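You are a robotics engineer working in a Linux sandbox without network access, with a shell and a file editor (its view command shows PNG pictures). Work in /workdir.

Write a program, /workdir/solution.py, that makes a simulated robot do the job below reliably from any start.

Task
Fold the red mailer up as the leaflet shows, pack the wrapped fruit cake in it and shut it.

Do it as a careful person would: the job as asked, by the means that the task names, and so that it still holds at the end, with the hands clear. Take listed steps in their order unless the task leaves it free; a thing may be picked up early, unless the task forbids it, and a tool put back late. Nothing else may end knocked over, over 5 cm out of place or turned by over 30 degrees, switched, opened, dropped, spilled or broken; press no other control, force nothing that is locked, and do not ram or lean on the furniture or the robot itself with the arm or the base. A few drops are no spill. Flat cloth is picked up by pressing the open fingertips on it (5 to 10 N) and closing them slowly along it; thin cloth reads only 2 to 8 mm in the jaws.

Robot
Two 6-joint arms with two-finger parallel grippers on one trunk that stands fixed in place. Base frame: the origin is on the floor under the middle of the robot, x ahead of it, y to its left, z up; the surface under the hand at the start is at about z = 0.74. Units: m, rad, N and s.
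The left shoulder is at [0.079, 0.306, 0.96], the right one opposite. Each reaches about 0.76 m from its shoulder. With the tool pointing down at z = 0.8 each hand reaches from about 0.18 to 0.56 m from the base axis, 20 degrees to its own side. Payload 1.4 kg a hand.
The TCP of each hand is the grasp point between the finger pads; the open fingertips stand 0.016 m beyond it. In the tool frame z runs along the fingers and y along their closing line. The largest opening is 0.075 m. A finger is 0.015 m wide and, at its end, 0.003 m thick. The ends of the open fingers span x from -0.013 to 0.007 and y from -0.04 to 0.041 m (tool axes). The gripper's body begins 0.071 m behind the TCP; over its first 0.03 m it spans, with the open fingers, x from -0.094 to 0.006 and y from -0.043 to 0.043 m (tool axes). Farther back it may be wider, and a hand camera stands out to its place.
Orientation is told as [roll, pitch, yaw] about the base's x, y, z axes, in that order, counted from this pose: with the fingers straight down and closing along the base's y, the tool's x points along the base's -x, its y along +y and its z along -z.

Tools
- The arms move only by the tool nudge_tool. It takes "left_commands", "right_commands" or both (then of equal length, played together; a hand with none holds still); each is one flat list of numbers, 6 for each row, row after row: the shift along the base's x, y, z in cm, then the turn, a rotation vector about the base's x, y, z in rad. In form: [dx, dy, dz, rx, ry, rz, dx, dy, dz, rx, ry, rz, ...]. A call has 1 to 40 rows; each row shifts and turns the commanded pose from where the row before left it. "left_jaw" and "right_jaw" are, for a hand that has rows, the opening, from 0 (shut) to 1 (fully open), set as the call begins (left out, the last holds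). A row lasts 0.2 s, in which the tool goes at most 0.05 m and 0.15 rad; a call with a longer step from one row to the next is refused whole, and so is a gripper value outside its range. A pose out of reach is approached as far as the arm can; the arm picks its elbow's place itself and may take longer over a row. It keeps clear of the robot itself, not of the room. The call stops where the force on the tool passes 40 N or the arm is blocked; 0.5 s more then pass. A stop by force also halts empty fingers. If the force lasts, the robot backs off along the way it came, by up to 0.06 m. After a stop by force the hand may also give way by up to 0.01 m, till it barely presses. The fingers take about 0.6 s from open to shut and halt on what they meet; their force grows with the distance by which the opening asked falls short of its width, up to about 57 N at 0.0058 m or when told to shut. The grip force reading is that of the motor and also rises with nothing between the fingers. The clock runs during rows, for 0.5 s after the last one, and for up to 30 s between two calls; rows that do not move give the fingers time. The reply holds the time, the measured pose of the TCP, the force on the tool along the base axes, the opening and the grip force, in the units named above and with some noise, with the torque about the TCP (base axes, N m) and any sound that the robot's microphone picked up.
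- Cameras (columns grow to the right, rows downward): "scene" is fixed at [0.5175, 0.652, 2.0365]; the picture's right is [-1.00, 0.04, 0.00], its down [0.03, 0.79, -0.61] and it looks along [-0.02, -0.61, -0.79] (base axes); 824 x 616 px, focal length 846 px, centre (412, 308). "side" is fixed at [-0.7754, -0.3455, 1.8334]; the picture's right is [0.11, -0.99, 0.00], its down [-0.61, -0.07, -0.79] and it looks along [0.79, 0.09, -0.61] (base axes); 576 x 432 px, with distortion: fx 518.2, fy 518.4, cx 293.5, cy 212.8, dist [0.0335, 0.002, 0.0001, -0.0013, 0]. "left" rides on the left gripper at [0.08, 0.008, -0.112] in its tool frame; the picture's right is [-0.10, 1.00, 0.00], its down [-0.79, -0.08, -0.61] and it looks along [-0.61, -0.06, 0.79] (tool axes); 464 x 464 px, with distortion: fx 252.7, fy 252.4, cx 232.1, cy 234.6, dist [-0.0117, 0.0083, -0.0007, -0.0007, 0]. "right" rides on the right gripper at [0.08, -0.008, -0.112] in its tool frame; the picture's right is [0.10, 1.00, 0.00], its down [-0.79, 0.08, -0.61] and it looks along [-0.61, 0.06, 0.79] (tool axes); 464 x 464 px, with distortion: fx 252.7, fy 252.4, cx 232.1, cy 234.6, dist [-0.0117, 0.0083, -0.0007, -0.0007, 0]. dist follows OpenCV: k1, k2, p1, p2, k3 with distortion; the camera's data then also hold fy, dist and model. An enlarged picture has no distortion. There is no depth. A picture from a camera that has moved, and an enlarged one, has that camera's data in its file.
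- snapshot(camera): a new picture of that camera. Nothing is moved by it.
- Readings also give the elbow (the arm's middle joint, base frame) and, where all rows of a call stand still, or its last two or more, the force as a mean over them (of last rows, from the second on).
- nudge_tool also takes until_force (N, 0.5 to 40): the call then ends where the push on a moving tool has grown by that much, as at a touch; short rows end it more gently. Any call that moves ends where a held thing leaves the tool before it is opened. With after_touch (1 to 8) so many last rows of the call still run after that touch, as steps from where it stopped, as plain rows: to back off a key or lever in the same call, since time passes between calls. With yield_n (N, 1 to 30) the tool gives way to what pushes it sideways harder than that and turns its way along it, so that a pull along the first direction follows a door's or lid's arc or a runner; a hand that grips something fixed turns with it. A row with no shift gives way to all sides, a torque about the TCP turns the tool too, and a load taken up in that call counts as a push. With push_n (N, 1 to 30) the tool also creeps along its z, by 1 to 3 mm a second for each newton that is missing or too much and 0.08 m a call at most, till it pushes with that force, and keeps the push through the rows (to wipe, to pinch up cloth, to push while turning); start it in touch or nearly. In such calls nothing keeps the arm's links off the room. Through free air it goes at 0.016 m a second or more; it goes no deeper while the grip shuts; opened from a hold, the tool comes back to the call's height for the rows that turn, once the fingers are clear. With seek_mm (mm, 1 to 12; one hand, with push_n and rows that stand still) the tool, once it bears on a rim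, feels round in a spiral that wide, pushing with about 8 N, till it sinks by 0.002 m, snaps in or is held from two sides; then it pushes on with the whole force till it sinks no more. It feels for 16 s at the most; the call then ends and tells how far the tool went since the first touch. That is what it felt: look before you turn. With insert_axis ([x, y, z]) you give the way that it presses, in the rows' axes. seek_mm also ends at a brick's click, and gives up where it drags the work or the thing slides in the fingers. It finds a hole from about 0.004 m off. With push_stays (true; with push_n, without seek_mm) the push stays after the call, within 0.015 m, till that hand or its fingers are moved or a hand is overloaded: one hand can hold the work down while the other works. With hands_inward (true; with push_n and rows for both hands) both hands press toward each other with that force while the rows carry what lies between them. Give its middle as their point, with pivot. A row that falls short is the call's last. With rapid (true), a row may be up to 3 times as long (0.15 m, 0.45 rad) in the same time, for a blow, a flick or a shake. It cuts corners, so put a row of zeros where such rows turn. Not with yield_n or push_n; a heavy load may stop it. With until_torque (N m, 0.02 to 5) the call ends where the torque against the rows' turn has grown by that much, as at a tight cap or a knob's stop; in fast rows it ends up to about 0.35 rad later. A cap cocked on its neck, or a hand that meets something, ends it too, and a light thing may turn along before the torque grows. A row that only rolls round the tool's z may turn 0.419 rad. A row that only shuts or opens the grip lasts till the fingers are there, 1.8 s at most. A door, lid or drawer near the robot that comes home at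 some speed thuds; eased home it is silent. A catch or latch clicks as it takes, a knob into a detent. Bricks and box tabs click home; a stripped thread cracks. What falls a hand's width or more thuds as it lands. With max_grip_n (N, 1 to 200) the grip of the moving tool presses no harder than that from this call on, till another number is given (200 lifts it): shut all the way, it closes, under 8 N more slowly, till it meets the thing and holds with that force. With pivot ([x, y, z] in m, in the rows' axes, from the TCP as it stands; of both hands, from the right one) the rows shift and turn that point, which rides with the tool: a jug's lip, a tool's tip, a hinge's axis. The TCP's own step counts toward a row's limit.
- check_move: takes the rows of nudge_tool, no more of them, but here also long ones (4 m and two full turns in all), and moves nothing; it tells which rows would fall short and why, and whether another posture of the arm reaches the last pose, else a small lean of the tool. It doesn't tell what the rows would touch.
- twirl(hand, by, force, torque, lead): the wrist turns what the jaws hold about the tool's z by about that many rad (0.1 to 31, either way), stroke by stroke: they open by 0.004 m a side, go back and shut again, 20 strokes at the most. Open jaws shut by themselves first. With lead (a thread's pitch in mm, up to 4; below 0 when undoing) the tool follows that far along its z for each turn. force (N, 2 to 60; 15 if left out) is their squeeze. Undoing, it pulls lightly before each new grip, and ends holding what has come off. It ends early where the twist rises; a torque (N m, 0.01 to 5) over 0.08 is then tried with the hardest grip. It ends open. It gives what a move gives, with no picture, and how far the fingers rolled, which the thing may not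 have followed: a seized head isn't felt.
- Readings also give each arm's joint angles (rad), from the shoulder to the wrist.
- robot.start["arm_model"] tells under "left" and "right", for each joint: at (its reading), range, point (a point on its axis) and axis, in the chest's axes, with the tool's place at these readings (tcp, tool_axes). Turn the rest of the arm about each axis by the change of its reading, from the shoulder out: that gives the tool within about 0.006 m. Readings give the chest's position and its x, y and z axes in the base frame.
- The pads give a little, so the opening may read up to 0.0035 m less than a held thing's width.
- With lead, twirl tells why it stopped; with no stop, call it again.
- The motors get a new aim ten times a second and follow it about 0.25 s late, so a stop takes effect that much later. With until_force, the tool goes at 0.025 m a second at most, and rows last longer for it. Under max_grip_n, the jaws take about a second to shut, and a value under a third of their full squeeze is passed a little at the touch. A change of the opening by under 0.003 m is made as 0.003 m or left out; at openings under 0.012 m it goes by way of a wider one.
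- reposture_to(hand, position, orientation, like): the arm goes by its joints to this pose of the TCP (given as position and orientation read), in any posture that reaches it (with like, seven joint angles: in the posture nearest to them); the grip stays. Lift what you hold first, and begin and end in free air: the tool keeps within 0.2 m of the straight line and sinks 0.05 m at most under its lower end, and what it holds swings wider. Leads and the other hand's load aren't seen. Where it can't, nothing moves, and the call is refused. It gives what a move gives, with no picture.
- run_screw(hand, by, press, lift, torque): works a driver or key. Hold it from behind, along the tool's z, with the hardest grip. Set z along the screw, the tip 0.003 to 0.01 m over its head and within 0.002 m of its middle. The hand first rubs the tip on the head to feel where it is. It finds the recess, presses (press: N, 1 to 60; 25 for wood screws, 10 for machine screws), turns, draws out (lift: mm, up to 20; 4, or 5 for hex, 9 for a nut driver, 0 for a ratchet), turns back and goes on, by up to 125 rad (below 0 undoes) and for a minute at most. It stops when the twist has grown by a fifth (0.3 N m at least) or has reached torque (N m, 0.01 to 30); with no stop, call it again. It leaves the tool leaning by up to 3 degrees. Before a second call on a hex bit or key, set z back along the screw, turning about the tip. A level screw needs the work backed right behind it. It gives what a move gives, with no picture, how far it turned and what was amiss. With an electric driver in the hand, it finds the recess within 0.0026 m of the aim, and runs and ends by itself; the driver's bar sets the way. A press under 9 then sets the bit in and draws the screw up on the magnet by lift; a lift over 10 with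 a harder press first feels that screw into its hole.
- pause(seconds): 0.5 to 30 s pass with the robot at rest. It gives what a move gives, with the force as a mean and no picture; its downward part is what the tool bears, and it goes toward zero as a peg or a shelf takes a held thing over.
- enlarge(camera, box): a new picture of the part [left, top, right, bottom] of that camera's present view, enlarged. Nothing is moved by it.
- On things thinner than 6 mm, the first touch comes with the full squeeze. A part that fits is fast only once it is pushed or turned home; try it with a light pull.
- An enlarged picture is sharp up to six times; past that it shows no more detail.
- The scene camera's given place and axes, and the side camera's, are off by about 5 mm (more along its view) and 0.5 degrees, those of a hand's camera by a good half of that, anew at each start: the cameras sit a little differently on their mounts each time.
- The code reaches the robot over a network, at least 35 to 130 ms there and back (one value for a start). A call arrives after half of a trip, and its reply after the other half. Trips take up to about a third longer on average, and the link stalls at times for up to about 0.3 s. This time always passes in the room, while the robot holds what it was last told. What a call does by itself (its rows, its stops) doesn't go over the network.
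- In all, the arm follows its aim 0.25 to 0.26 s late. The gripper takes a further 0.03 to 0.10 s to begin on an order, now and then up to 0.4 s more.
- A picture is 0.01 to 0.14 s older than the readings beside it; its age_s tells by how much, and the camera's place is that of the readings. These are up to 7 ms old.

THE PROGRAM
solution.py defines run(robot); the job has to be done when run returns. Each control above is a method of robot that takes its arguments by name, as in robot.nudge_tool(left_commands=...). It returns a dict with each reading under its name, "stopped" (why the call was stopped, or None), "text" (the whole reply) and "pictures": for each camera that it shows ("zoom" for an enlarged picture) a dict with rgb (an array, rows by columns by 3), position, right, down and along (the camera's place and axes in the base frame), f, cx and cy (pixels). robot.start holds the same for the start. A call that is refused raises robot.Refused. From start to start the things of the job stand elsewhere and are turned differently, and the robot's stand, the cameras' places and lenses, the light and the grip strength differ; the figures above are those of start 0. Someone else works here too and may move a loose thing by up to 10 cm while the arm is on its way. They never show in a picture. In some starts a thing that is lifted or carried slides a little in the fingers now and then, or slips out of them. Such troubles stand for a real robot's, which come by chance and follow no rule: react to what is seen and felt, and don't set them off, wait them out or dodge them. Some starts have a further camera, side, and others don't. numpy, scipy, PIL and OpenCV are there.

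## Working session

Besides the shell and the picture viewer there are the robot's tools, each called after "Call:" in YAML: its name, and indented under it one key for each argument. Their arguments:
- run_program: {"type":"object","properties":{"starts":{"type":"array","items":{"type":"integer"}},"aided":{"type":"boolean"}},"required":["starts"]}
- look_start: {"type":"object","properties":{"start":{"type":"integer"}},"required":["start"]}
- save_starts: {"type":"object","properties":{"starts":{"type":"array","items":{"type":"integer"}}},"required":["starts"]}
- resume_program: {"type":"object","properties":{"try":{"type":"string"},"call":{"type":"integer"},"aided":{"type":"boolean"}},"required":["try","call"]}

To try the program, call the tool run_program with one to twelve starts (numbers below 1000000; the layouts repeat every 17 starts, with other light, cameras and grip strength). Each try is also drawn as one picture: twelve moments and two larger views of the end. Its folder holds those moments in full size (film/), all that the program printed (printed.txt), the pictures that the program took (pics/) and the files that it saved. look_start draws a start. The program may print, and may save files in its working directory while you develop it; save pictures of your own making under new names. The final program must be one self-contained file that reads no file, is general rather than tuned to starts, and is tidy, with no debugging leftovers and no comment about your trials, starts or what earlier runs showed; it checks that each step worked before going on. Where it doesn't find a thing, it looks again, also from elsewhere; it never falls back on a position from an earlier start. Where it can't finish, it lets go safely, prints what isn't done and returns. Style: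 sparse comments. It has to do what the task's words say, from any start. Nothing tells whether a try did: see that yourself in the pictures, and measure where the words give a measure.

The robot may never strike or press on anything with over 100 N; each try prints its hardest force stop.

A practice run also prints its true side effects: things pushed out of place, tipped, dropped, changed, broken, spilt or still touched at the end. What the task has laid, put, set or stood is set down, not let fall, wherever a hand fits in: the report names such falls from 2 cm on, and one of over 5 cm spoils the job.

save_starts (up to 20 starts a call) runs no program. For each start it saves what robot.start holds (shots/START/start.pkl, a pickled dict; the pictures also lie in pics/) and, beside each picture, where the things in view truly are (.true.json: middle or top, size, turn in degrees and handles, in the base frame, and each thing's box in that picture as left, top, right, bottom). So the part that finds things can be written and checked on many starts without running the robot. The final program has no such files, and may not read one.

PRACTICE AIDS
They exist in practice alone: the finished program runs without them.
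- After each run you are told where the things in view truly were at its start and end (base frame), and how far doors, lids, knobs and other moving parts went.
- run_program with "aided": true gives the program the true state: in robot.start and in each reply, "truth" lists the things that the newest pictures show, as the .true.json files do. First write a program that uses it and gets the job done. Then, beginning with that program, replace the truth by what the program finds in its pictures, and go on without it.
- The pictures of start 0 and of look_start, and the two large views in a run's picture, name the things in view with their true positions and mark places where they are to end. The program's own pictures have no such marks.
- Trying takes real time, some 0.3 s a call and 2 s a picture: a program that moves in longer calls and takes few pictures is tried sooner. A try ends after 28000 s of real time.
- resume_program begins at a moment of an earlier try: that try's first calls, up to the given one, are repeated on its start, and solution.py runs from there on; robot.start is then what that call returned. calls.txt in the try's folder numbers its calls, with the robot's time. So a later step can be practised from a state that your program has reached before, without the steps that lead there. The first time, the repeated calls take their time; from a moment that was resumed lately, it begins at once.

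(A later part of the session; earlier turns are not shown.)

Call:
run_program:
  starts: [19,31,21,22,29,30]

```text
start 19: the program ran to its end; ended at 1168 s after 615 calls; force stops 0; side effects: none; picture: runs/082_start19/film.png
truly, at the start (base frame, m): red mailer middle [0.37, -0.065, 0.741], turned -117.0 degrees; wrapped fruit cake middle [0.632, 0.167, 0.759], turned 20.0 degrees; red mailer inside top [0.374, -0.066, 0.743], turned -117.0 degrees; red mailer right outer wall middle [0.306, -0.189, 0.741], turned to 0.0 degrees (shut 90.0, open 0.0); red mailer right back ear middle [0.391, -0.224, 0.741], turned to 0.0 degrees (shut 90.0, open 0.0); red mailer right wall top middle [0.29, -0.22, 0.741], turned to 0.0 degrees (shut 90.0, open 0.0); red mailer back wall middle [0.453, -0.107, 0.741], turned to -0.0 degrees (shut 90.0, open 0.0); red mailer right inner wall middle [0.275, -0.251, 0.741], turned to 0.0 degrees (shut 90.0, open 0.0); red mailer left front ear middle [0.35, 0.095, 0.741], turned to -0.0 degrees (shut 90.0, open 0.0); red mailer right front ear middle [0.228, -0.14, 0.741], turned to -0.0 degrees (shut 90.0, open 0.0); red mailer right lid wing middle [0.48, -0.257, 0.741], turned to 0.0 degrees (shut 90.0, open 0.0); red mailer front wall middle [0.288, -0.022, 0.741], turned to 0.0 degrees (shut 90.0, open 0.0); red mailer lid middle [0.534, -0.149, 0.741], turned to -0.0 degrees (shut 90.0, open 0.0); red mailer left outer wall middle [0.435, 0.06, 0.741], turned to 0.0 degrees (shut 90.0, open 0.0); red mailer left wall top middle [0.451, 0.091, 0.741], turned to 0.0 degrees (shut 90.0, open 0.0); red mailer left inner wall middle [0.466, 0.121, 0.741], turned to 0.0 degrees (shut 90.0, open 0.0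)
truly, at the end (base frame, m): red mailer middle [0.41, 0.054, 0.741], turned -87.0 degrees; wrapped fruit cake middle [0.412, 0.06, 0.762], turned -87.0 degrees; red mailer inside top [0.414, 0.055, 0.743], turned -87.0 degrees; red mailer right wall top middle [0.416, -0.051, 0.804], turned to 90.7 degrees (shut 90.0, open 0.0); red mailer left wall top middle [0.404, 0.16, 0.805], turned to 84.6 degrees (shut 90.0, open 0.0); red mailer right lid wing middle [0.415, -0.043, 0.779], turned to 89.0 degrees (shut 90.0, open 0.0); red mailer right outer wall middle [0.416, -0.054, 0.773], turned to 89.6 degrees (shut 90.0, open 0.0); red mailer left lid wing middle [0.405, 0.152, 0.779], turned to 89.1 degrees (shut 90.0, open 0.0); red mailer left outer wall middle [0.404, 0.163, 0.773], turned to 89.6 degrees (shut 90.0, open 0.0); red mailer right inner wall middle [0.415, -0.047, 0.773], turned to 88.7 degrees (shut 90.0, open 0.0); red mailer right back ear middle [0.449, -0.049, 0.771], turned to 89.6 degrees (shut 90.0, open 0.0); red mailer left inner wall middle [0.404, 0.156, 0.774], turned to 94.8 degrees (shut 90.0, open 0.0); red mailer left back ear middle [0.438, 0.161, 0.771], turned to 89.6 degrees (shut 90.0, open 0.0); red mailer right front ear middle [0.381, -0.052, 0.772], turned to 89.5 degrees (shut 90.0, open 0.0); red mailer left front ear middle [0.37, 0.158, 0.772], turned to 89.5 degrees (shut 90.0, open 0.0); red mailer lid middle [0.41, 0.054, 0.802], turned to 91.1 degrees (shut 90.0, open 0.0)
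truly, parts that move: red mailer right outer wall turns from 90 (shut) to 0 (open) degrees: 0 at the start, -0.2 to 90.4 on the way, 89.6 at the end; red mailer right back ear turns from 90 (shut) to 0 (open) degrees: 0 at the start, -32.5 to 151.3 on the way, 89.6 at the end; red mailer right wall top turns from 90 (shut) to 0 (open) degrees: 0 at the start, -0.5 to 99.1 on the way, 90.7 at the end; red mailer back wall turns from 90 (shut) to 0 (open) degrees: -0 at the start, -0 to 149.2 on the way, 91.1 at the end; red mailer right inner wall turns from 90 (shut) to 0 (open) degrees: 0 at the start, 0 to 110.4 on the way, 88.7 at the end; red mailer left front ear turns from 90 (shut) to 0 (open) degrees: -0 at the start, -6.1 to 148.3 on the way, 89.5 at the end; red mailer right front ear turns from 90 (shut) to 0 (open) degrees: -0 at the start, -6.1 to 157.5 on the way, 89.5 at the end; red mailer right lid wing turns from 90 (shut) to 0 (open) degrees: 0 at the start, -0.5 to 148 on the way, 89 at the end
The cake is packed and the mailer is shut.

start 31: the program ran to its end; ended at 984 s after 570 calls; force stops 0; side effects: none; picture: runs/082_start31/film.png
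truly, at the start (base frame, m): red mailer middle [0.388, -0.013, 0.741], turned -112.0 degrees; wrapped fruit cake middle [0.745, 0.204, 0.759], turned -23.0 degrees; red mailer inside top [0.391, -0.015, 0.743], turned -112.0 degrees; red mailer right outer wall middle [0.334, -0.143, 0.741], turned to 0.0 degrees (shut 90.0, open 0.0); red mailer right wall top middle [0.321, -0.175, 0.741], turned to 0.0 degrees (shut 90.0, open 0.0); red mailer left front ear middle [0.353, 0.144, 0.741], turned to -0.0 degrees (shut 90.0, open 0.0); red mailer right front ear middle [0.252, -0.101, 0.741], turned to -0.0 degrees (shut 90.0, open 0.0); red mailer right inner wall middle [0.308, -0.207, 0.741], turned to 0.0 degrees (shut 90.0, open 0.0); red mailer right back ear middle [0.422, -0.171, 0.741], turned to 0.0 degrees (shut 90.0, open 0.0); red mailer left wall top middle [0.454, 0.149, 0.741], turned to 0.0 degrees (shut 90.0, open 0.0); red mailer left inner wall middle [0.467, 0.18, 0.741], turned to 0.0 degrees (shut 90.0, open 0.0); red mailer left outer wall middle [0.441, 0.116, 0.741], turned to 0.0 degrees (shut 90.0, open 0.0); red mailer front wall middle [0.302, 0.022, 0.741], turned to 0.0 degrees (shut 90.0, open 0.0); red mailer back wall middle [0.474, -0.049, 0.741], turned to -0.0 degrees (shut 90.0, open 0.0); red mailer right lid wing middle [0.513, -0.195, 0.741], turned to 0.0 degrees (shut 90.0, open 0.0); red mailer left back ear middle [0.523, 0.074, 0.741], turned to 0.0 degrees (shut 90.0, open 0.0)
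truly, at the end (base frame, m): red mailer middle [0.453, 0.069, 0.741], turned -88.0 degrees; wrapped fruit cake middle [0.791, 0.169, 0.759], turned -24.0 degrees; red mailer inside top [0.457, 0.069, 0.743], turned -88.0 degrees; red mailer left lid wing middle [0.508, 0.192, 0.865], turned to -0.3 degrees (shut 90.0, open 0.0); red mailer right lid wing middle [0.516, -0.049, 0.865], turned to -0.5 degrees (shut 90.0, open 0.0); red mailer tuck flap middle [0.509, 0.071, 0.952], turned to 1.4 degrees (shut 90.0, open 0.0); red mailer left wall top middle [0.45, 0.174, 0.805], turned to 89.4 degrees (shut 90.0, open 0.0); red mailer right wall top middle [0.456, -0.036, 0.804], turned to 93.3 degrees (shut 90.0, open 0.0); red mailer lid middle [0.512, 0.071, 0.864], turned to 1.0 degrees (shut 90.0, open 0.0); red mailer left outer wall middle [0.45, 0.178, 0.773], turned to 89.6 degrees (shut 90.0, open 0.0); red mailer right outer wall middle [0.457, -0.039, 0.773], turned to 89.6 degrees (shut 90.0, open 0.0); red mailer left inner wall middle [0.45, 0.171, 0.774], turned to 90.0 degrees (shut 90.0, open 0.0); red mailer right inner wall middle [0.456, -0.032, 0.773], turned to 86.0 degrees (shut 90.0, open 0.0); red mailer left back ear middle [0.483, 0.175, 0.771], turned to 89.5 degrees (shut 90.0, open 0.0); red mailer left front ear middle [0.415, 0.173, 0.772], turned to 89.5 degrees (shut 90.0, open 0.0); red mailer right front ear middle [0.422, -0.037, 0.772], turned to 89.6 degrees (shut 90.0, open 0.0)
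truly, parts that move: red mailer right outer wall turns from 90 (shut) to 0 (open) degrees: 0 at the start, -0.4 to 90.4 on the way, 89.6 at the end; red mailer right wall top turns from 90 (shut) to 0 (open) degrees: 0 at the start, -0.5 to 99 on the way, 93.3 at the end; red mailer left front ear turns from 90 (shut) to 0 (open) degrees: -0 at the start, -12.7 to 147.9 on the way, 89.5 at the end; red mailer right front ear turns from 90 (shut) to 0 (open) degrees: -0 at the start, -12.7 to 158.3 on the way, 89.6 at the end; red mailer right inner wall turns from 90 (shut) to 0 (open) degrees: 0 at the start, 0 to 110 on the way, 86 at the end; red mailer right back ear turns from 90 (shut) to 0 (open) degrees: 0 at the start, -33.2 to 155.3 on the way, 89.6 at the end; red mailer left wall top turns from 90 (shut) to 0 (open) degrees: 0 at the start, -0.1 to 99.1 on the way, 89.4 at the end; red mailer left inner wall turns from 90 (shut) to 0 (open) degrees: 0 at the start, 0 to 107.8 on the way, 90 at the end
Trying again: the cake lies out of reach
Trying again: the cake lies out of reach
Trying again: the cake lies out of reach
Trying again: the cake lies out of reach
Trying again: the cake lies out of reach
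Trying again: the cake lies out of reach
Trying again: the cake lies out of reach
Trying again: the cake lies out of reach
Trying again: the cake lies out of reach
Stopped, as the cake could not be packed. Not done: packing the cake, shutting the lid.

start 21: the program ran to its end; ended at 1291 s after 708 calls; force stops 0; side effects: none; picture: runs/082_start21/film.png
truly, at the start (base frame, m): red mailer middle [0.393, -0.225, 0.741], turned -137.0 degrees; wrapped fruit cake middle [0.688, -0.159, 0.759], turned 73.0 degrees; red mailer inside top [0.395, -0.228, 0.743], turned -137.0 degrees; red mailer right back ear middle [0.358, -0.383, 0.741], turned to 0.0 degrees (shut 90.0, open 0.0); red mailer right wall top middle [0.265, -0.344, 0.741], turned to 0.0 degrees (shut 90.0, open 0.0); red mailer right outer wall middle [0.29, -0.321, 0.741], turned to 0.0 degrees (shut 90.0, open 0.0); red mailer right inner wall middle [0.239, -0.368, 0.741], turned to 0.0 degrees (shut 90.0, open 0.0); red mailer right lid wing middle [0.431, -0.443, 0.741], turned to 0.0 degrees (shut 90.0, open 0.0); red mailer front wall middle [0.33, -0.157, 0.741], turned to 0.0 degrees (shut 90.0, open 0.0); red mailer right front ear middle [0.233, -0.248, 0.741], turned to -0.0 degrees (shut 90.0, open 0.0); red mailer left front ear middle [0.427, -0.068, 0.741], turned to -0.0 degrees (shut 90.0, open 0.0); red mailer back wall middle [0.456, -0.294, 0.741], turned to -0.0 degrees (shut 90.0, open 0.0); red mailer lid middle [0.518, -0.36, 0.741], turned to -0.0 degrees (shut 90.0, open 0.0); red mailer left outer wall middle [0.495, -0.13, 0.741], turned to 0.0 degrees (shut 90.0, open 0.0); leaflet middle [0.296, -0.687, 0.873], turned -138.0 degrees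; red mailer left wall top middle [0.521, -0.106, 0.741], turned to 0.0 degrees (shut 90.0, open 0.0)
truly, at the end (base frame, m): red mailer middle [0.425, -0.106, 0.741], turned -87.0 degrees; wrapped fruit cake middle [0.426, -0.101, 0.762], turned -87.0 degrees; red mailer inside top [0.429, -0.105, 0.743], turned -87.0 degrees; red mailer right wall top middle [0.43, -0.211, 0.804], turned to 92.3 degrees (shut 90.0, open 0.0); red mailer left wall top middle [0.421, 0.0, 0.804], turned to 92.9 degrees (shut 90.0, open 0.0); red mailer left lid wing middle [0.421, -0.008, 0.779], turned to 89.3 degrees (shut 90.0, open 0.0); red mailer right lid wing middle [0.43, -0.203, 0.779], turned to 89.0 degrees (shut 90.0, open 0.0); red mailer left outer wall middle [0.42, 0.003, 0.773], turned to 89.6 degrees (shut 90.0, open 0.0); red mailer right outer wall middle [0.43, -0.214, 0.773], turned to 89.6 degrees (shut 90.0, open 0.0); red mailer left back ear middle [0.454, 0.001, 0.771], turned to 89.6 degrees (shut 90.0, open 0.0); red mailer right back ear middle [0.463, -0.209, 0.771], turned to 89.6 degrees (shut 90.0, open 0.0); red mailer left inner wall middle [0.421, -0.004, 0.773], turned to 86.5 degrees (shut 90.0, open 0.0); red mailer right inner wall middle [0.43, -0.207, 0.773], turned to 87.1 degrees (shut 90.0, open 0.0); red mailer right front ear middle [0.396, -0.212, 0.772], turned to 89.5 degrees (shut 90.0, open 0.0); red mailer left front ear middle [0.386, -0.002, 0.772], turned to 89.5 degrees (shut 90.0, open 0.0); red mailer lid middle [0.426, -0.106, 0.803], turned to 90.8 degrees (shut 90.0, open 0.0)
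truly, parts that move: red mailer right back ear turns from 90 (shut) to 0 (open) degrees: 0 at the start, -29.1 to 151.9 on the way, 89.6 at the end; red mailer right wall top turns from 90 (shut) to 0 (open) degrees: 0 at the start, -0.5 to 99 on the way, 92.3 at the end; red mailer right outer wall turns from 90 (shut) to 0 (open) degrees: 0 at the start, -0.2 to 90.4 on the way, 89.6 at the end; red mailer right inner wall turns from 90 (shut) to 0 (open) degrees: 0 at the start, 0 to 109.2 on the way, 87.1 at the end; red mailer right lid wing turns from 90 (shut) to 0 (open) degrees: 0 at the start, -0.6 to 149 on the way, 89 at the end; red mailer front wall turns from 90 (shut) to 0 (open) degrees: 0 at the start, 0 to 141.6 on the way, 89.7 at the end; red mailer right front ear turns from 90 (shut) to 0 (open) degrees: -0 at the start, -14.1 to 157.8 on the way, 89.5 at the end; red mailer left front ear turns from 90 (shut) to 0 (open) degrees: -0 at the start, -14.1 to 150.6 on the way, 89.5 at the end
The cake is packed and the mailer is shut.

start 22: the program ran to its end; ended at 1215 s after 641 calls; force stops 1, the hardest at 51 N; side effects: none; picture: runs/082_start22/film.png
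truly, at the start (base frame, m): red mailer middle [0.3, -0.205, 0.741], turned -136.0 degrees; wrapped fruit cake middle [0.687, 0.043, 0.759], turned -79.0 degrees; red mailer inside top [0.303, -0.208, 0.743], turned -136.0 degrees; red mailer back wall middle [0.365, -0.273, 0.741], turned to -0.0 degrees (shut 90.0, open 0.0); red mailer right back ear middle [0.268, -0.363, 0.741], turned to 0.0 degrees (shut 90.0, open 0.0); red mailer lid middle [0.428, -0.339, 0.741], turned to -0.0 degrees (shut 90.0, open 0.0); red mailer right lid wing middle [0.341, -0.423, 0.741], turned to 0.0 degrees (shut 90.0, open 0.0); red mailer right outer wall middle [0.199, -0.302, 0.741], turned to 0.0 degrees (shut 90.0, open 0.0); red mailer tuck flap middle [0.488, -0.402, 0.741], turned to -0.0 degrees (shut 90.0, open 0.0); red mailer right wall top middle [0.174, -0.326, 0.741], turned to 0.0 degrees (shut 90.0, open 0.0); red mailer right inner wall middle [0.149, -0.349, 0.741], turned to 0.0 degrees (shut 90.0, open 0.0); red mailer left lid wing middle [0.515, -0.256, 0.741], turned to 0.0 degrees (shut 90.0, open 0.0); red mailer left back ear middle [0.459, -0.18, 0.741], turned to 0.0 degrees (shut 90.0, open 0.0); red mailer front wall middle [0.236, -0.138, 0.741], turned to 0.0 degrees (shut 90.0, open 0.0); red mailer right front ear middle [0.141, -0.23, 0.741], turned to -0.0 degrees (shut 90.0, open 0.0); red mailer left outer wall middle [0.402, -0.109, 0.741], turned to 0.0 degrees (shut 90.0, open 0.0)
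truly, at the end (base frame, m): red mailer middle [0.388, -0.074, 0.741], turned -89.0 degrees; wrapped fruit cake middle [0.389, -0.068, 0.762], turned -89.0 degrees; red mailer inside top [0.392, -0.074, 0.743], turned -89.0 degrees; red mailer right wall top middle [0.39, -0.179, 0.805], turned to 89.1 degrees (shut 90.0, open 0.0); red mailer left wall top middle [0.386, 0.032, 0.804], turned to 93.1 degrees (shut 90.0, open 0.0); red mailer right lid wing middle [0.39, -0.171, 0.779], turned to 89.8 degrees (shut 90.0, open 0.0); red mailer right outer wall middle [0.39, -0.182, 0.773], turned to 89.6 degrees (shut 90.0, open 0.0); red mailer left outer wall middle [0.386, 0.035, 0.773], turned to 89.6 degrees (shut 90.0, open 0.0); red mailer left lid wing middle [0.387, 0.024, 0.779], turned to 89.5 degrees (shut 90.0, open 0.0); red mailer right inner wall middle [0.389, -0.175, 0.774], turned to 90.2 degrees (shut 90.0, open 0.0); red mailer left back ear middle [0.42, 0.032, 0.771], turned to 89.6 degrees (shut 90.0, open 0.0); red mailer right back ear middle [0.423, -0.178, 0.771], turned to 89.6 degrees (shut 90.0, open 0.0); red mailer left inner wall middle [0.386, 0.028, 0.773], turned to 86.3 degrees (shut 90.0, open 0.0); red mailer right front ear middle [0.355, -0.179, 0.772], turned to 89.5 degrees (shut 90.0, open 0.0); red mailer left front ear middle [0.352, 0.031, 0.772], turned to 89.5 degrees (shut 90.0, open 0.0); red mailer lid middle [0.388, -0.074, 0.802], turned to 91.3 degrees (shut 90.0, open 0.0)
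truly, parts that move: red mailer back wall turns from 90 (shut) to 0 (open) degrees: -0 at the start, -0 to 148.7 on the way, 90.9 at the end; red mailer right back ear turns from 90 (shut) to 0 (open) degrees: 0 at the start, -30.7 to 151 on the way, 89.6 at the end; red mailer lid turns from 90 (shut) to 0 (open) degrees: -0 at the start, -29.9 to 91.3 on the way, 91.3 at the end; red mailer right lid wing turns from 90 (shut) to 0 (open) degrees: 0 at the start, -0.6 to 152 on the way, 89.8 at the end; red mailer right outer wall turns from 90 (shut) to 0 (open) degrees: 0 at the start, -0.3 to 90.4 on the way, 89.6 at the end; red mailer tuck flap turns from 90 (shut) to 0 (open) degrees: -0 at the start, -0 to 112.6 on the way, 88.3 at the end; red mailer right wall top turns from 90 (shut) to 0 (open) degrees: 0 at the start, -0.6 to 99 on the way, 89.1 at the end; red mailer right inner wall turns from 90 (shut) to 0 (open) degrees: 0 at the start, -0.6 to 112.3 on the way, 90.2 at the end
Trying again: stopped in row 7 (right hand): the force on the tool passed its limit at 51 N (the readings are from after the stop); the commanded pose is now the measured one
The cake is packed and the mailer is shut.

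start 29: the program ran to its end; ended at 1248 s after 681 calls; force stops 0; side effects: none; picture: runs/082_start29/film.png
truly, at the start (base frame, m): red mailer middle [0.383, 0.039, 0.741], turned -141.0 degrees; wrapped fruit cake middle [0.694, 0.006, 0.759], turned -96.0 degrees; red mailer inside top [0.386, 0.036, 0.743], turned -141.0 degrees; leaflet middle [0.316, -0.529, 0.873], turned -118.0 degrees; red mailer front wall middle [0.325, 0.112, 0.741], turned to 0.0 degrees (shut 90.0, open 0.0); red mailer left front ear middle [0.429, 0.193, 0.741], turned to -0.0 degrees (shut 90.0, open 0.0); red mailer right front ear middle [0.223, 0.028, 0.741], turned to -0.0 degrees (shut 90.0, open 0.0); red mailer left outer wall middle [0.493, 0.126, 0.741], turned to 0.0 degrees (shut 90.0, open 0.0); red mailer right outer wall middle [0.274, -0.048, 0.741], turned to 0.0 degrees (shut 90.0, open 0.0); red mailer left wall top middle [0.52, 0.148, 0.741], turned to 0.0 degrees (shut 90.0, open 0.0); red mailer right wall top middle [0.247, -0.07, 0.741], turned to 0.0 degrees (shut 90.0, open 0.0); red mailer back wall middle [0.441, -0.034, 0.741], turned to -0.0 degrees (shut 90.0, open 0.0); red mailer left inner wall middle [0.547, 0.17, 0.741], turned to 0.0 degrees (shut 90.0, open 0.0); red mailer right inner wall middle [0.22, -0.092, 0.741], turned to 0.0 degrees (shut 90.0, open 0.0); red mailer left back ear middle [0.544, 0.05, 0.741], turned to 0.0 degrees (shut 90.0, open 0.0); red mailer right back ear middle [0.337, -0.115, 0.741], turned to 0.0 degrees (shut 90.0, open 0.0)
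truly, at the end (base frame, m): red mailer middle [0.44, 0.052, 0.741], turned -82.0 degrees; wrapped fruit cake middle [0.442, 0.05, 0.762], turned 98.0 degrees; red mailer inside top [0.444, 0.052, 0.743], turned -82.0 degrees; red mailer left wall top middle [0.425, 0.156, 0.804], turned to 92.2 degrees (shut 90.0, open 0.0); red mailer right wall top middle [0.455, -0.053, 0.804], turned to 92.6 degrees (shut 90.0, open 0.0); red mailer left lid wing middle [0.427, 0.148, 0.779], turned to 89.6 degrees (shut 90.0, open 0.0); red mailer left outer wall middle [0.425, 0.159, 0.773], turned to 89.6 degrees (shut 90.0, open 0.0); red mailer right lid wing middle [0.454, -0.044, 0.779], turned to 90.0 degrees (shut 90.0, open 0.0); red mailer right outer wall middle [0.455, -0.056, 0.773], turned to 89.6 degrees (shut 90.0, open 0.0); red mailer left inner wall middle [0.426, 0.152, 0.773], turned to 87.2 degrees (shut 90.0, open 0.0); red mailer left back ear middle [0.458, 0.16, 0.771], turned to 89.6 degrees (shut 90.0, open 0.0); red mailer right inner wall middle [0.454, -0.049, 0.773], turned to 86.8 degrees (shut 90.0, open 0.0); red mailer right back ear middle [0.488, -0.048, 0.771], turned to 89.6 degrees (shut 90.0, open 0.0); red mailer left front ear middle [0.391, 0.151, 0.772], turned to 89.5 degrees (shut 90.0, open 0.0); red mailer right front ear middle [0.421, -0.057, 0.772], turned to 89.5 degrees (shut 90.0, open 0.0); red mailer lid middle [0.44, 0.052, 0.803], turned to 90.9 degrees (shut 90.0, open 0.0)
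truly, parts that move: red mailer front wall turns from 90 (shut) to 0 (open) degrees: 0 at the start, 0 to 141.7 on the way, 89.4 at the end; red mailer left front ear turns from 90 (shut) to 0 (open) degrees: -0 at the start, -14.3 to 150.8 on the way, 89.5 at the end; red mailer right front ear turns from 90 (shut) to 0 (open) degrees: -0 at the start, -14.3 to 158.7 on the way, 89.5 at the end; red mailer left outer wall turns from 90 (shut) to 0 (open) degrees: 0 at the start, -0.1 to 90.4 on the way, 89.6 at the end; red mailer right outer wall turns from 90 (shut) to 0 (open) degrees: 0 at the start, -0.2 to 90.4 on the way, 89.6 at the end; red mailer left wall top turns from 90 (shut) to 0 (open) degrees: 0 at the start, -0.3 to 99.7 on the way, 92.2 at the end; red mailer right wall top turns from 90 (shut) to 0 (open) degrees: 0 at the start, -0.5 to 98.9 on the way, 92.6 at the end; red mailer back wall turns from 90 (shut) to 0 (open) degrees: -0 at the start, -0 to 149.4 on the way, 91 at the end
The cake is packed and the mailer is shut.

start 30: the program ran to its end; ended at 1521 s after 874 calls; force stops 0; side effects: none; picture: runs/082_start30/film.png
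truly, at the start (base frame, m): red mailer middle [0.45, -0.054, 0.741], turned -165.0 degrees; wrapped fruit cake middle [0.561, 0.253, 0.759], turned -61.0 degrees; red mailer inside top [0.451, -0.057, 0.743], turned -165.0 degrees; leaflet middle [0.385, -0.599, 0.873], turned -144.0 degrees; red mailer right lid wing middle [0.383, -0.264, 0.741], turned to 0.0 degrees (shut 90.0, open 0.0); red mailer tuck flap middle [0.522, -0.316, 0.741], turned to -0.0 degrees (shut 90.0, open 0.0); red mailer lid middle [0.499, -0.232, 0.741], turned to -0.0 degrees (shut 90.0, open 0.0); red mailer right back ear middle [0.347, -0.177, 0.741], turned to 0.0 degrees (shut 90.0, open 0.0); scrap tray middle [0.679, -0.714, 0.755], turned 45.0 degrees
truly, at the end (base frame, m): red mailer middle [0.406, -0.006, 0.741], turned -93.0 degrees; wrapped fruit cake middle [0.409, -0.001, 0.762], turned -93.0 degrees; red mailer inside top [0.41, -0.006, 0.743], turned -93.0 degrees; red mailer right wall top middle [0.401, -0.111, 0.804], turned to 92.9 degrees (shut 90.0, open 0.0); red mailer left wall top middle [0.411, 0.099, 0.804], turned to 91.0 degrees (shut 90.0, open 0.0); red mailer right outer wall middle [0.401, -0.114, 0.773], turned to 89.6 degrees (shut 90.0, open 0.0); red mailer right lid wing middle [0.402, -0.102, 0.779], turned to 92.3 degrees (shut 90.0, open 0.0); red mailer left lid wing middle [0.412, 0.091, 0.779], turned to 89.0 degrees (shut 90.0, open 0.0); red mailer left outer wall middle [0.412, 0.103, 0.773], turned to 89.6 degrees (shut 90.0, open 0.0); red mailer right back ear middle [0.435, -0.112, 0.771], turned to 89.6 degrees (shut 90.0, open 0.0); red mailer right inner wall middle [0.402, -0.107, 0.773], turned to 86.5 degrees (shut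 90.0, open 0.0); red mailer left inner wall middle [0.411, 0.096, 0.773], turned to 88.3 degrees (shut 90.0, open 0.0); red mailer left back ear middle [0.445, 0.098, 0.771], turned to 89.6 degrees (shut 90.0, open 0.0); red mailer right front ear middle [0.367, -0.109, 0.772], turned to 89.5 degrees (shut 90.0, open 0.0); red mailer left front ear middle [0.377, 0.101, 0.772], turned to 89.5 degrees (shut 90.0, open 0.0); red mailer lid middle [0.407, -0.006, 0.802], turned to 91.4 degrees (shut 90.0, open 0.0)
truly, parts that move: red mailer right lid wing turns from 90 (shut) to 0 (open) degrees: 0 at the start, -0.5 to 155.5 on the way, 92.3 at the end; red mailer tuck flap turns from 90 (shut) to 0 (open) degrees: -0 at the start, -0 to 111.3 on the way, 88.1 at the end; red mailer lid turns from 90 (shut) to 0 (open) degrees: -0 at the start, -28.7 to 91.4 on the way, 91.4 at the end; red mailer right back ear turns from 90 (shut) to 0 (open) degrees: 0 at the start, -31.1 to 148.7 on the way, 89.6 at the end; red mailer right outer wall turns from 90 (shut) to 0 (open) degrees: 0 at the start, -0.2 to 90.4 on the way, 89.6 at the end; red mailer right wall top turns from 90 (shut) to 0 (open) degrees: 0 at the start, -0.6 to 99 on the way, 92.9 at the end; red mailer right inner wall turns from 90 (shut) to 0 (open) degrees: 0 at the start, 0 to 107 on the way, 86.5 at the end; red mailer back wall turns from 90 (shut) to 0 (open) degrees: -0 at the start, -0 to 148.8 on the way, 90.8 at the end
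Trying again: the cake was not where it had been
Trying again: the cake was not where it had been
Trying again: the cake was not where it had been
Trying again: the cake was not where it had been
Trying again: the cake was not where it had been
Trying again: the cake was not where it had been
Trying again: the cake was not where it had been
Trying again: the cake was not where it had been
The cake is packed and the mailer is shut.
```

View /workdir/runs/082_start31/film.png

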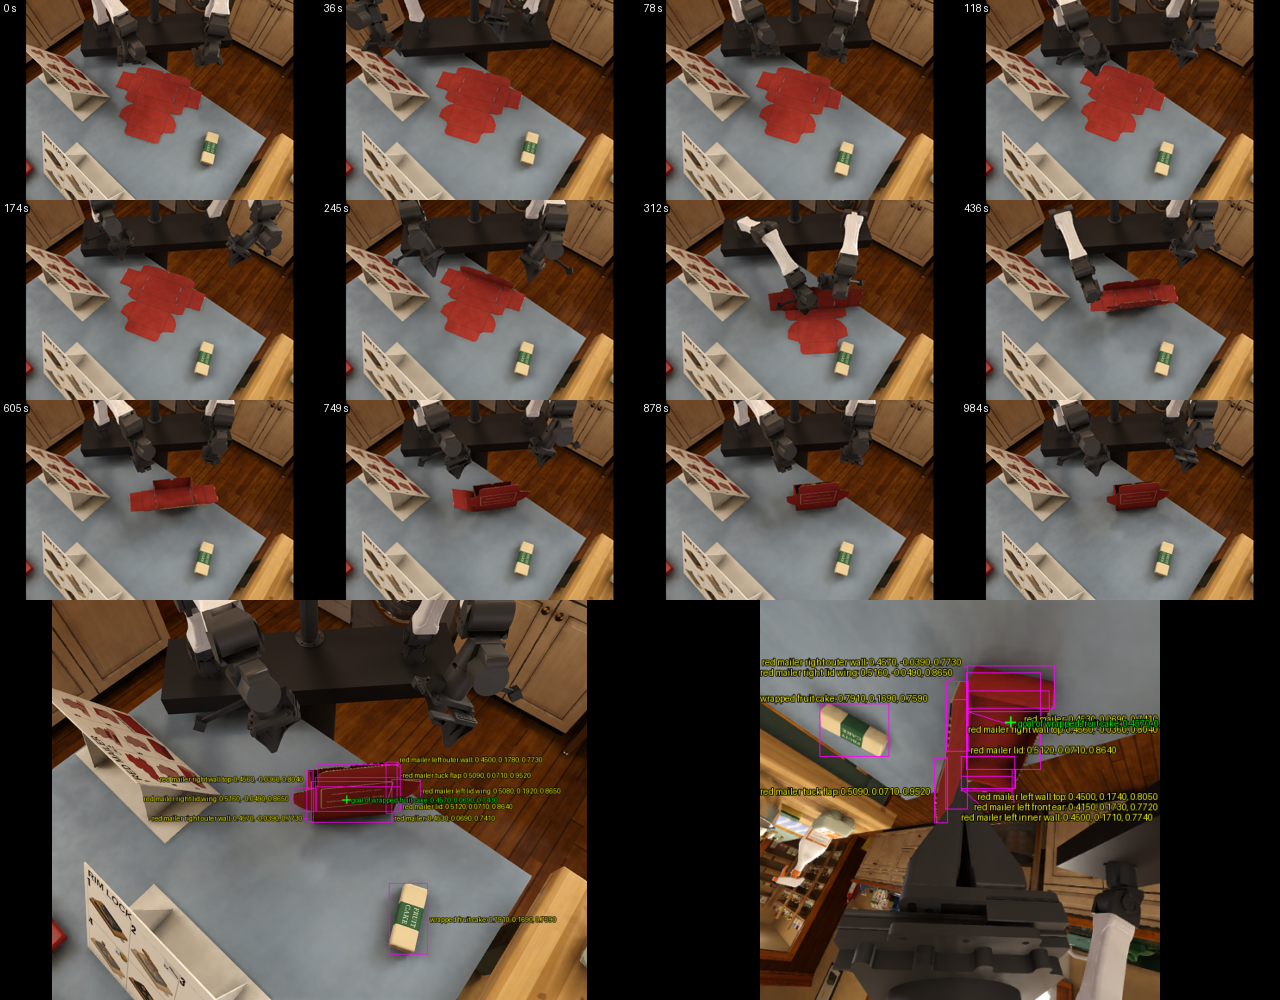

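```bash
cd /workdir && cat p4.py && ls runs/082_start30 runs/082_start30/pics | head -30; ls runs/082_start30/pics | wc -l
```

```text
def cake_dots(xs):
    return np.array([(x, y, 37) for x in xs for y in (-16, -5, 5, 16)], float)


CAKE_PATTERN = [('cream', cake_dots((-60, -45))), ('green', cake_dots((-13, 13))), ('cream', cake_dots((45, 60)))]
ROCKED = {'floor': 30, 'back': 30}


def aligned(pose, other):
    """The cake's pose with its ends named as in another."""
    return np.r_[pose[:2], other[2] + (pose[2] - other[2] + 90) % 180 - 90]


def find_cake(views, centre, reach):
    """The pose of the cake on the table within reach of a centre, or None; near views count most."""
    def shape(x):
        return [laid(face, x) for face in CAKE]

    found = []
    for view in views:
        guess, score = search([view], CAKE_PATTERN, centre, (*reach, 90), (11, 11, 15))
        if score > 0.3:
            pose, good, count = fit([view], 'cake', shape, guess, (15, 15, 10))
            wrong, right = view.mismatch('cake', shape(pose))
            if count > 45 and (good > 0.6 * count or wrong < 0.15 * right):
                found.append((right, pose))
    if not found:
        return None
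    best = max(found, key=lambda one: one[0])[1]
    weights, poses = zip(*((weight, aligned(pose, best)) for weight, pose in found if np.linalg.norm((pose - best)[:2]) < 40))
    return np.average(poses, 0, weights)


def fit_mailer(views, pose, angles, loose):
    """The mailer's pose and folds nearest to a guess, after the share of its pixels that they do not explain."""
    def shape(x):
        return [laid(face, x) for face in mailer_faces(dict(zip(PANELS, x[3:])))]

    spread = [10, 10, 5, *(20 if name in loose else 0.01 if name == 'floor' else 3 for name in PANELS)]
    x = fit(views, 'mailer', shape, [*pose, *(angles[name] for name in PANELS)], spread)[0]
    wrong, right = np.sum([view.mismatch('mailer', shape(x)) for view in views], 0)
    found = dict(zip(PANELS, x[3:]))
    return wrong / (wrong + right + 1), x[:3], {**found, 'back': max(found['back'], found['floor'])}


def find_mailer(views, pose, angles, outcome, reach=130):
    """Fits the folds that a step should have left, unless those before it fit clearly better; searches if neither does."""
    def fitted(start):
        found = fit_mailer(views, start, {**angles, **outcome}, outcome)
        for possible, changes in ((outcome, {}), (angles['back'] < 50 < angles['front'], ROCKED)):
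            if possible and found[0] > 0.001:
                rival = fit_mailer(views, start, {**angles, **changes}, [*outcome, *changes])
                found = rival if rival[0] < 0.9 * found[0] - 0.001 else found
        return found

    angles = {**angles, 'floor': 0}
    found = fitted(pose)
    if found[0] > 0.03:
        pattern = [('mailer', dots(mailer_faces({**angles, **outcome})))]
        found = min(found, fitted(search(views, pattern, pose, (reach, reach, 40), (13, 13, 8))[0]), key=lambda one: one[0])
    return found


OVERVIEW = [{LEFT: ((390, 300, 320), (195, 30, 195)), RIGHT: ((360, -170, 320), (180, 22, 180))},
            {LEFT: ((360, 130, 320), (180, 22, 180)), RIGHT: ((410, -220, 320), (170, 38, 170))}]
AROUND = {LEFT: [(199, 25, 149), (111, 35, 111), (89, 35, 159), (67, 35, 137)],
          RIGHT: [(177, 22, 177), (199, 35, 129), (243, 35, 173), (89, 35, 159)]}
CLOSE = [((0, 190, 150), (170, 8, 90)), ((-10, 70, 120), (180, 24, 180)), ((-30, 30, 150), (90, 0, 90)), ((-20, 90, 130), (90, 28, 100)),
         ((-20, 20, 170), (235, 14, 130)), ((50, 110, 150), (215, 42, 115)), ((110, 90, 130), (150, 35, 125))]


class Eyes:
    """Takes the hand cameras' pictures, and calibrates the arms on the flat card."""

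    def __init__(self, robot, rig):
        self.robot, self.rig = robot, rig
        self.views, self.sightings, self.fingertips, self.poses = [], [], [], []

    def view(self, side):
        picture = self.robot.snapshot(camera=NAME[side])['pictures'][NAME[side]]
        return View(picture, self.rig.arms[side], self.rig.opening(side))

    def views_from(self, poses):
        self.rig.move({side: [pose] for side, pose in poses.items()}, hold=2)
        for side in poses:
            self.rig.trim(side)
        return [self.view(side) for side in poses]

    def sight(self, views):
        """Calibrates anew with these pictures of the flat card, and tells how many showed it well."""
        pose, before = self.poses[-1], len(self.sightings)
        for view in views:
            found = sight_blank(view, pose) or sight_blank(view, search([view], BLANK_PATTERN, pose, (150, 150, 16), (15, 15, 4))[0])
            self.sightings += [(view, *found, len(self.poses) - 1)] if found else []
        self.poses = list(calibrate(list(self.rig.arms.values()), self.sightings, self.fingertips, self.poses))
        for view in self.views:
            view.place()
        self.rig.aim_here()
        return len(self.sightings) - before

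    def facing(self, side, target, R, height=295):
        """A pose over the free middle of the table from which the camera has the target in its open field."""
        eye, sight = R @ self.rig.arms[side].eye, R @ (-0.24, 0, 0.97)
        x, y, _ = np.r_[target[:2], 0] + sight * (height + eye[2]) / sight[2] - eye
        return at(side, np.clip(x, 300, 450), np.clip(side * y, -110, 260), height), R

    def circle(self, target):
        """Pictures of a spot on the table from all around."""
        rig, views = self.rig, []
        rig.set_frame(BASE)
        for side in SIDES[::-1]:
            stand_aside(rig, -side)
            for axes in AROUND[side]:
                pose = self.facing(side, target, hand(side, *axes))
                views += self.views_from({side: pose}) if rig.reaches(side, pose) else []
        return views

    def overview(self):
        self.rig.set_frame(BASE)
        return [view for poses in OVERVIEW for view in self.views_from({s: (point, hand(s, *axes)) for s, (point, axes) in poses.items()})]

    def spot_blank(self, views):
        guesses = [(*search([view], BLANK_PATTERN, (450, 0, 0), (250, 400, 180), (25, 25, 8)), view) for view in views]
        return next(([pose] for pose, _, view in sorted(guesses, key=lambda guess: -guess[1]) if sight_blank(view, pose)), [])

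    def survey(self):
        """Looks over the table and finds the flat card."""
        rig = self.rig
        self.views = [View(self.robot.start['pictures'][NAME[s]], rig.arms[s], rig.opening(s)) for s in SIDES]
        rig.move({s: [((max(rig.aim[s][0][0], 345), rig.aim[s][0][1], 315), hand(s, 180, 24, 180))] for s in SIDES}, jaws=JAWS)
        self.views += self.overview()
        self.poses = self.spot_blank(self.views) or self.spot_blank(self.circle((400, -100)))
        if not self.poses:
            raise Trouble('the flat mailer was not found')
        self.sight(self.views)
        self.views += self.circle(laid(50 * X, self.poses[0]))
        for arm in rig.arms.values():
            own = [view for view in self.views if view.arm is arm]
            self.fingertips.append((own[0], find_fingertips(own)))
        self.sight([view for view in self.views if all(view is not old[0] for old in self.sightings)])

    def study(self, pose, home):
        """Calibrates on the flat card in the postures that the work will need."""
        rig = self.rig
        rig.set_frame(home)
        views = self.views_from({s: ready(s) for s in SIDES})
        for side in SIDES:
            rig.go(-side, ready(-side, True))
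            for point, axes in CLOSE:
                views += self.views_from({side: (at(side, *point), hand(side, *axes))})
            rig.go(side, ready(side, True))
        self.poses.append(pose)
        if self.sight(views) < len(views) / 2:
            raise Trouble('the flat mailer was not seen well enough')
runs/082_start30:
calls.txt
film
film.png
pics
printed.txt
solution.py

runs/082_start30/pics:
000_left.json
000_left.png
000_right.json
000_right.png
000_scene.json
000_scene.png
000_side.json
000_side.png
003_left.json
003_left.png
004_right.json
004_right.png
007_left.json
007_left.png
008_right.json
008_right.png
012_right.json
012_right.png
014_right.json
014_right.png
017_right.json
530
```

```bash
cd /workdir && cat p1.py && sed -n 1,5p runs/082_start30/calls.txt | cut -c1-200; grep -c . runs/082_start30/calls.txt; cat mont.py | head -30
```

```text
def spaced(outline, step=7.0):
    corners = np.array(outline, float)
    return np.vstack([np.linspace(a, b, int(np.linalg.norm(b - a) / step) + 1, endpoint=False)
                      for a, b in zip(corners, np.roll(corners, -1, 0))])


def level(points, height):
    return np.c_[points, np.full(len(points), height)]


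def clockwise(outline):
    return cv2.contourArea(np.float32(outline), True) < 0


def both_faces(outline):
    """Each face runs clockwise as seen from outside. The card's cut edges are left out: they are not red."""
    points = spaced(outline if clockwise(outline) else outline[::-1])
    return level(points, CARD), level(points[::-1], 0)


FACES = {name: both_faces(panel[3]) for name, panel in PANELS.items()}


def mailer_faces(angles):
    faces = []
    for name, layers in FACES.items():
        R, t = placement(name, angles)
        faces += [layer @ R.T + t for layer in layers]
    return faces


def cake_slice(height, inset):
    x, y, corner = 75 - inset, 27.5 - inset, 4
    return level(spaced(symmetric([(-x, y - corner), (corner - x, y), (x - corner, y), (x, y - corner)]), 4), height)


CAKE = [cake_slice(*layer) for layer in ((1, 3), (5, 0), (12, 0), (19, 0), (26, 0), (33, 0), (37.5, 4))]


def laid(points, pose):
    """Points of a thing that lies on the table at (x, y, yaw), in the base frame."""
    return points @ turn(Z, pose[2]).T + (pose[0], pose[1], TABLE)


def sample(image, pixels):
    """Bilinear lookup; NaN outside the picture."""
    return ndimage.map_coordinates(image, [pixels[..., 1], pixels[..., 0]], order=1, cval=np.nan)


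def shares(rgb):
    return cv2.split(rgb / (rgb.sum(2, keepdims=True) + 20))


def cast(rgb):
    """The tint that camera and light give to the grey table."""
    pixels, tint = rgb[:400:8, ::8].reshape(-1, 3), np.ones(3, np.float32)
    tints = pixels[pixels.sum(1) > 200] / pixels[pixels.sum(1) > 200].mean(1, keepdims=True)
    for width in (0.15, 0.07):
        tint = np.median(np.vstack([tint, tints[np.abs(tints - tint).max(1) < width]]), 0)
    return tint


class View:
    """A hand camera's picture, sorted by colour at twice its size."""

    def __init__(self, picture, arm, opening):
        self.arm, self.joints = arm, arm.joints_of(picture)
        self.focal = 2 * np.array([picture['f'], picture.get('fy', picture['f'])])
        self.centre = 2 * np.array([picture['cx'], picture['cy']]) + SHIFT
        self.lens = picture.get('dist', [0] * 5)
        self.picture = picture['rgb']
        self.place()
        rgb = self.colours()
        r, g, b = shares(rgb)
        dark = (rgb.max(2) < 90) & (np.abs(r - b) < 0.09) & (r > b - 0.01) & (g < r + 0.02)
        red, self.fingers = r - 2 * g + b > 0.2, self.gripper(opening)
        self.hidden = self.fingers | (cv2.dilate(cv2.erode(np.uint8(dark), None, iterations=3), None, iterations=6) > 0)
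        r, g, b = shares(rgb / cast(rgb))
        cake = (g - b > 0.06) & (r - g < 1.3 * (g - b)) & (r - b < 0.26)
        self.masks = {'mailer': red, 'beside': ~red, 'cake': cake, 'green': cake & (g > r), 'cream': cake & (g < r)}
        self.fields = {}

    def colours(self):
        return cv2.resize(cv2.GaussianBlur(self.picture.astype(np.float32), (0, 0), 0.6), None, fx=2, fy=2)

    def place(self):
        self.position, self.axes = self.arm.camera(self.joints)

    def project(self, points):
        local = (points - self.position) @ self.axes
        x, y = np.moveaxis(np.clip(local[..., :2] / np.maximum(local[..., 2:], 5), -2, 2), -1, 0)
        k1, k2, p1, p2, _ = self.lens
        square = x * x + y * y
        gain = 1 + k1 * square + k2 * square ** 2 + 2 * (p1 * y + p2 * x)
        return np.stack([x * gain + p2 * square, y * gain + p1 * square], -1) * self.focal + self.centre

    def vote(self, colour, points):
        """1 for points that fall on a colour, -1 beside it, 0 out of sight."""
        votes = np.pad(np.where(self.hidden, 0, 2 * self.masks[colour].astype(np.int8) - 1), 1)
        pixels = np.clip(self.project(points) + 1.5, 0, len(votes) - 1).astype(int)
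        return votes[pixels[..., 1], pixels[..., 0]]

    def draw(self, outlines):
        mask = np.zeros(2 * np.array(self.picture.shape[:2]), np.uint8)
        for pixels in outlines:
            cv2.fillPoly(mask, [np.int32(pixels * 16)], 1, shift=4)
        return mask

    def gripper(self, opening):
        tip, R = self.arm.pose(self.joints)
        finger = np.array([(6, 0, 0), (6, 3, 0), (-6, 3, 0), (-6, 0, 0), (6, 0, -78), (6, 32, -78), (-50, 32, -61), (-95, 0, -63)])
        body = np.array([(x, y, z) for x in (-94, 10) for y in (-72, 72) for z in (-74, -141)])
        parts = [(finger + (0, opening / 2, 0)) * (1, s, 1) for s in SIDES] + [body]
        hulls = [cv2.convexHull(np.float32(self.project(tip + part @ R.T)))[:, 0] for part in parts]
        return cv2.dilate(self.draw(hulls), None, iterations=16) > 0

    def distance(self, thing):
        """Signed distance to the thing's edge in the picture, NaN where a gripper hides it."""
        if thing not in self.fields:
            inside = cv2.morphologyEx(self.masks[thing].astype(np.uint8), cv2.MORPH_CLOSE, np.ones((7, 7)))
            inside = ndimage.binary_fill_holes(cv2.morphologyEx(inside, cv2.MORPH_OPEN, np.ones((3, 3))))
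            hidden = self.hidden if thing == 'mailer' else self.fingers
            away = [cv2.distanceTransform(np.uint8(~part | hidden), cv2.DIST_L2, 5) for part in (inside, ~inside)]
            field = np.clip(np.where(inside, 0.5 - away[1], away[0] - 0.5), -200, 200)
            self.fields = {thing: np.where(hidden, np.nan, cv2.GaussianBlur(field, (0, 0), 1))}
        return self.fields[thing]

    def contour(self, faces):
        """Which points lie on the common silhouette of the faces that are turned to the camera."""
        outlines = [self.project(face) for face in faces]
        shown = np.concatenate([[not clockwise(pixels)] * len(pixels) for pixels in outlines])
        filled = cv2.morphologyEx(self.draw(p for p in outlines if not clockwise(p)), cv2.MORPH_CLOSE, np.ones((7, 7)))
        return shown & (sample(cv2.erode(filled, None).astype(np.float32), np.vstack(outlines)) < 0.6)

    def mismatch(self, thing, faces):
        """Pixels where the picture and the faces clearly disagree, and pixels where both show the thing."""
        field, drawn = self.distance(thing), self.draw([self.project(face) for face in faces])
        near, core = cv2.dilate(drawn, None, iterations=40) > 0, cv2.erode(drawn, None, iterations=6) > 0
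        extra = near & (cv2.dilate(drawn, None, iterations=6) == 0) & (field < -3)
        return extra.sum() + (core & (field > 5)).sum(), (core & (field < 0)).sum()


def fit(views, thing, shape, guess, spread, scales=(24, 16, 10, 6, 4, 3, 2, 1.5, 1.5)):
    """Moves a shape's parameters until its silhouettes lie on the thing's edges; also tells how many points do."""
    x, spread = np.array(guess, float), np.array(spread, float)
    for scale in scales:
        faces = shape(x)
        rims = [view.contour(faces) for view in views]

        def errors(values):
            points = np.vstack(shape(values))
            return np.concatenate([sample(v.distance(thing), v.project(points[rim])) for v, rim in zip(views, rims)])

        for _ in range(2):
            error = errors(x)
            slopes = np.array([(errors(x + 0.02 * step) - error) / 0.02 for step in np.diag(spread)]).T
            seen = np.isfinite(slopes).all(1)
            error, slopes = error[seen], slopes[seen]
            weighted = slopes.T / (scale ** 2 + error ** 2) / 8
            x -= spread * np.linalg.solve(weighted @ slopes + np.eye(len(x)), weighted @ error + (x - guess) / spread)
    return x, int((np.abs(error) < 3).sum()), len(error)
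1 1.6 s nudge_tool
2 4.4 s nudge_tool
3 4.5 s snapshot
4 4.7 s snapshot
5 6.8 s nudge_tool
874
import cv2,glob,sys,numpy as np
def mont(files,out,cols=3,w=600,label=True):
    ims=[]
    for f in files:
        im=cv2.imread(f) if isinstance(f,str) else f
        s=min(w/im.shape[1],w*0.75/im.shape[0]) if im.shape[0]!=im.shape[1] else w*0.75/im.shape[0]
        im=cv2.resize(im,None,fx=s,fy=s,interpolation=cv2.INTER_AREA if s<1 else cv2.INTER_CUBIC)
        c=np.zeros((int(w*.75)+1,w+1,3),np.uint8); c[:im.shape[0],:im.shape[1]]=im
        if label and isinstance(f,str): cv2.putText(c,f.split('/')[-1][:-4],(3,14),0,0.5,(0,255,255),1)
        ims.append(c)
    while len(ims)%cols: ims.append(ims[0]*0)
    cv2.imwrite(out,np.vstack([np.hstack(ims[i:i+cols]) for i in range(0,len(ims),cols)]))
if __name__=='__main__':
    mont(sys.argv[3:],'v/m.png',int(sys.argv[1]),int(sys.argv[2]))
```

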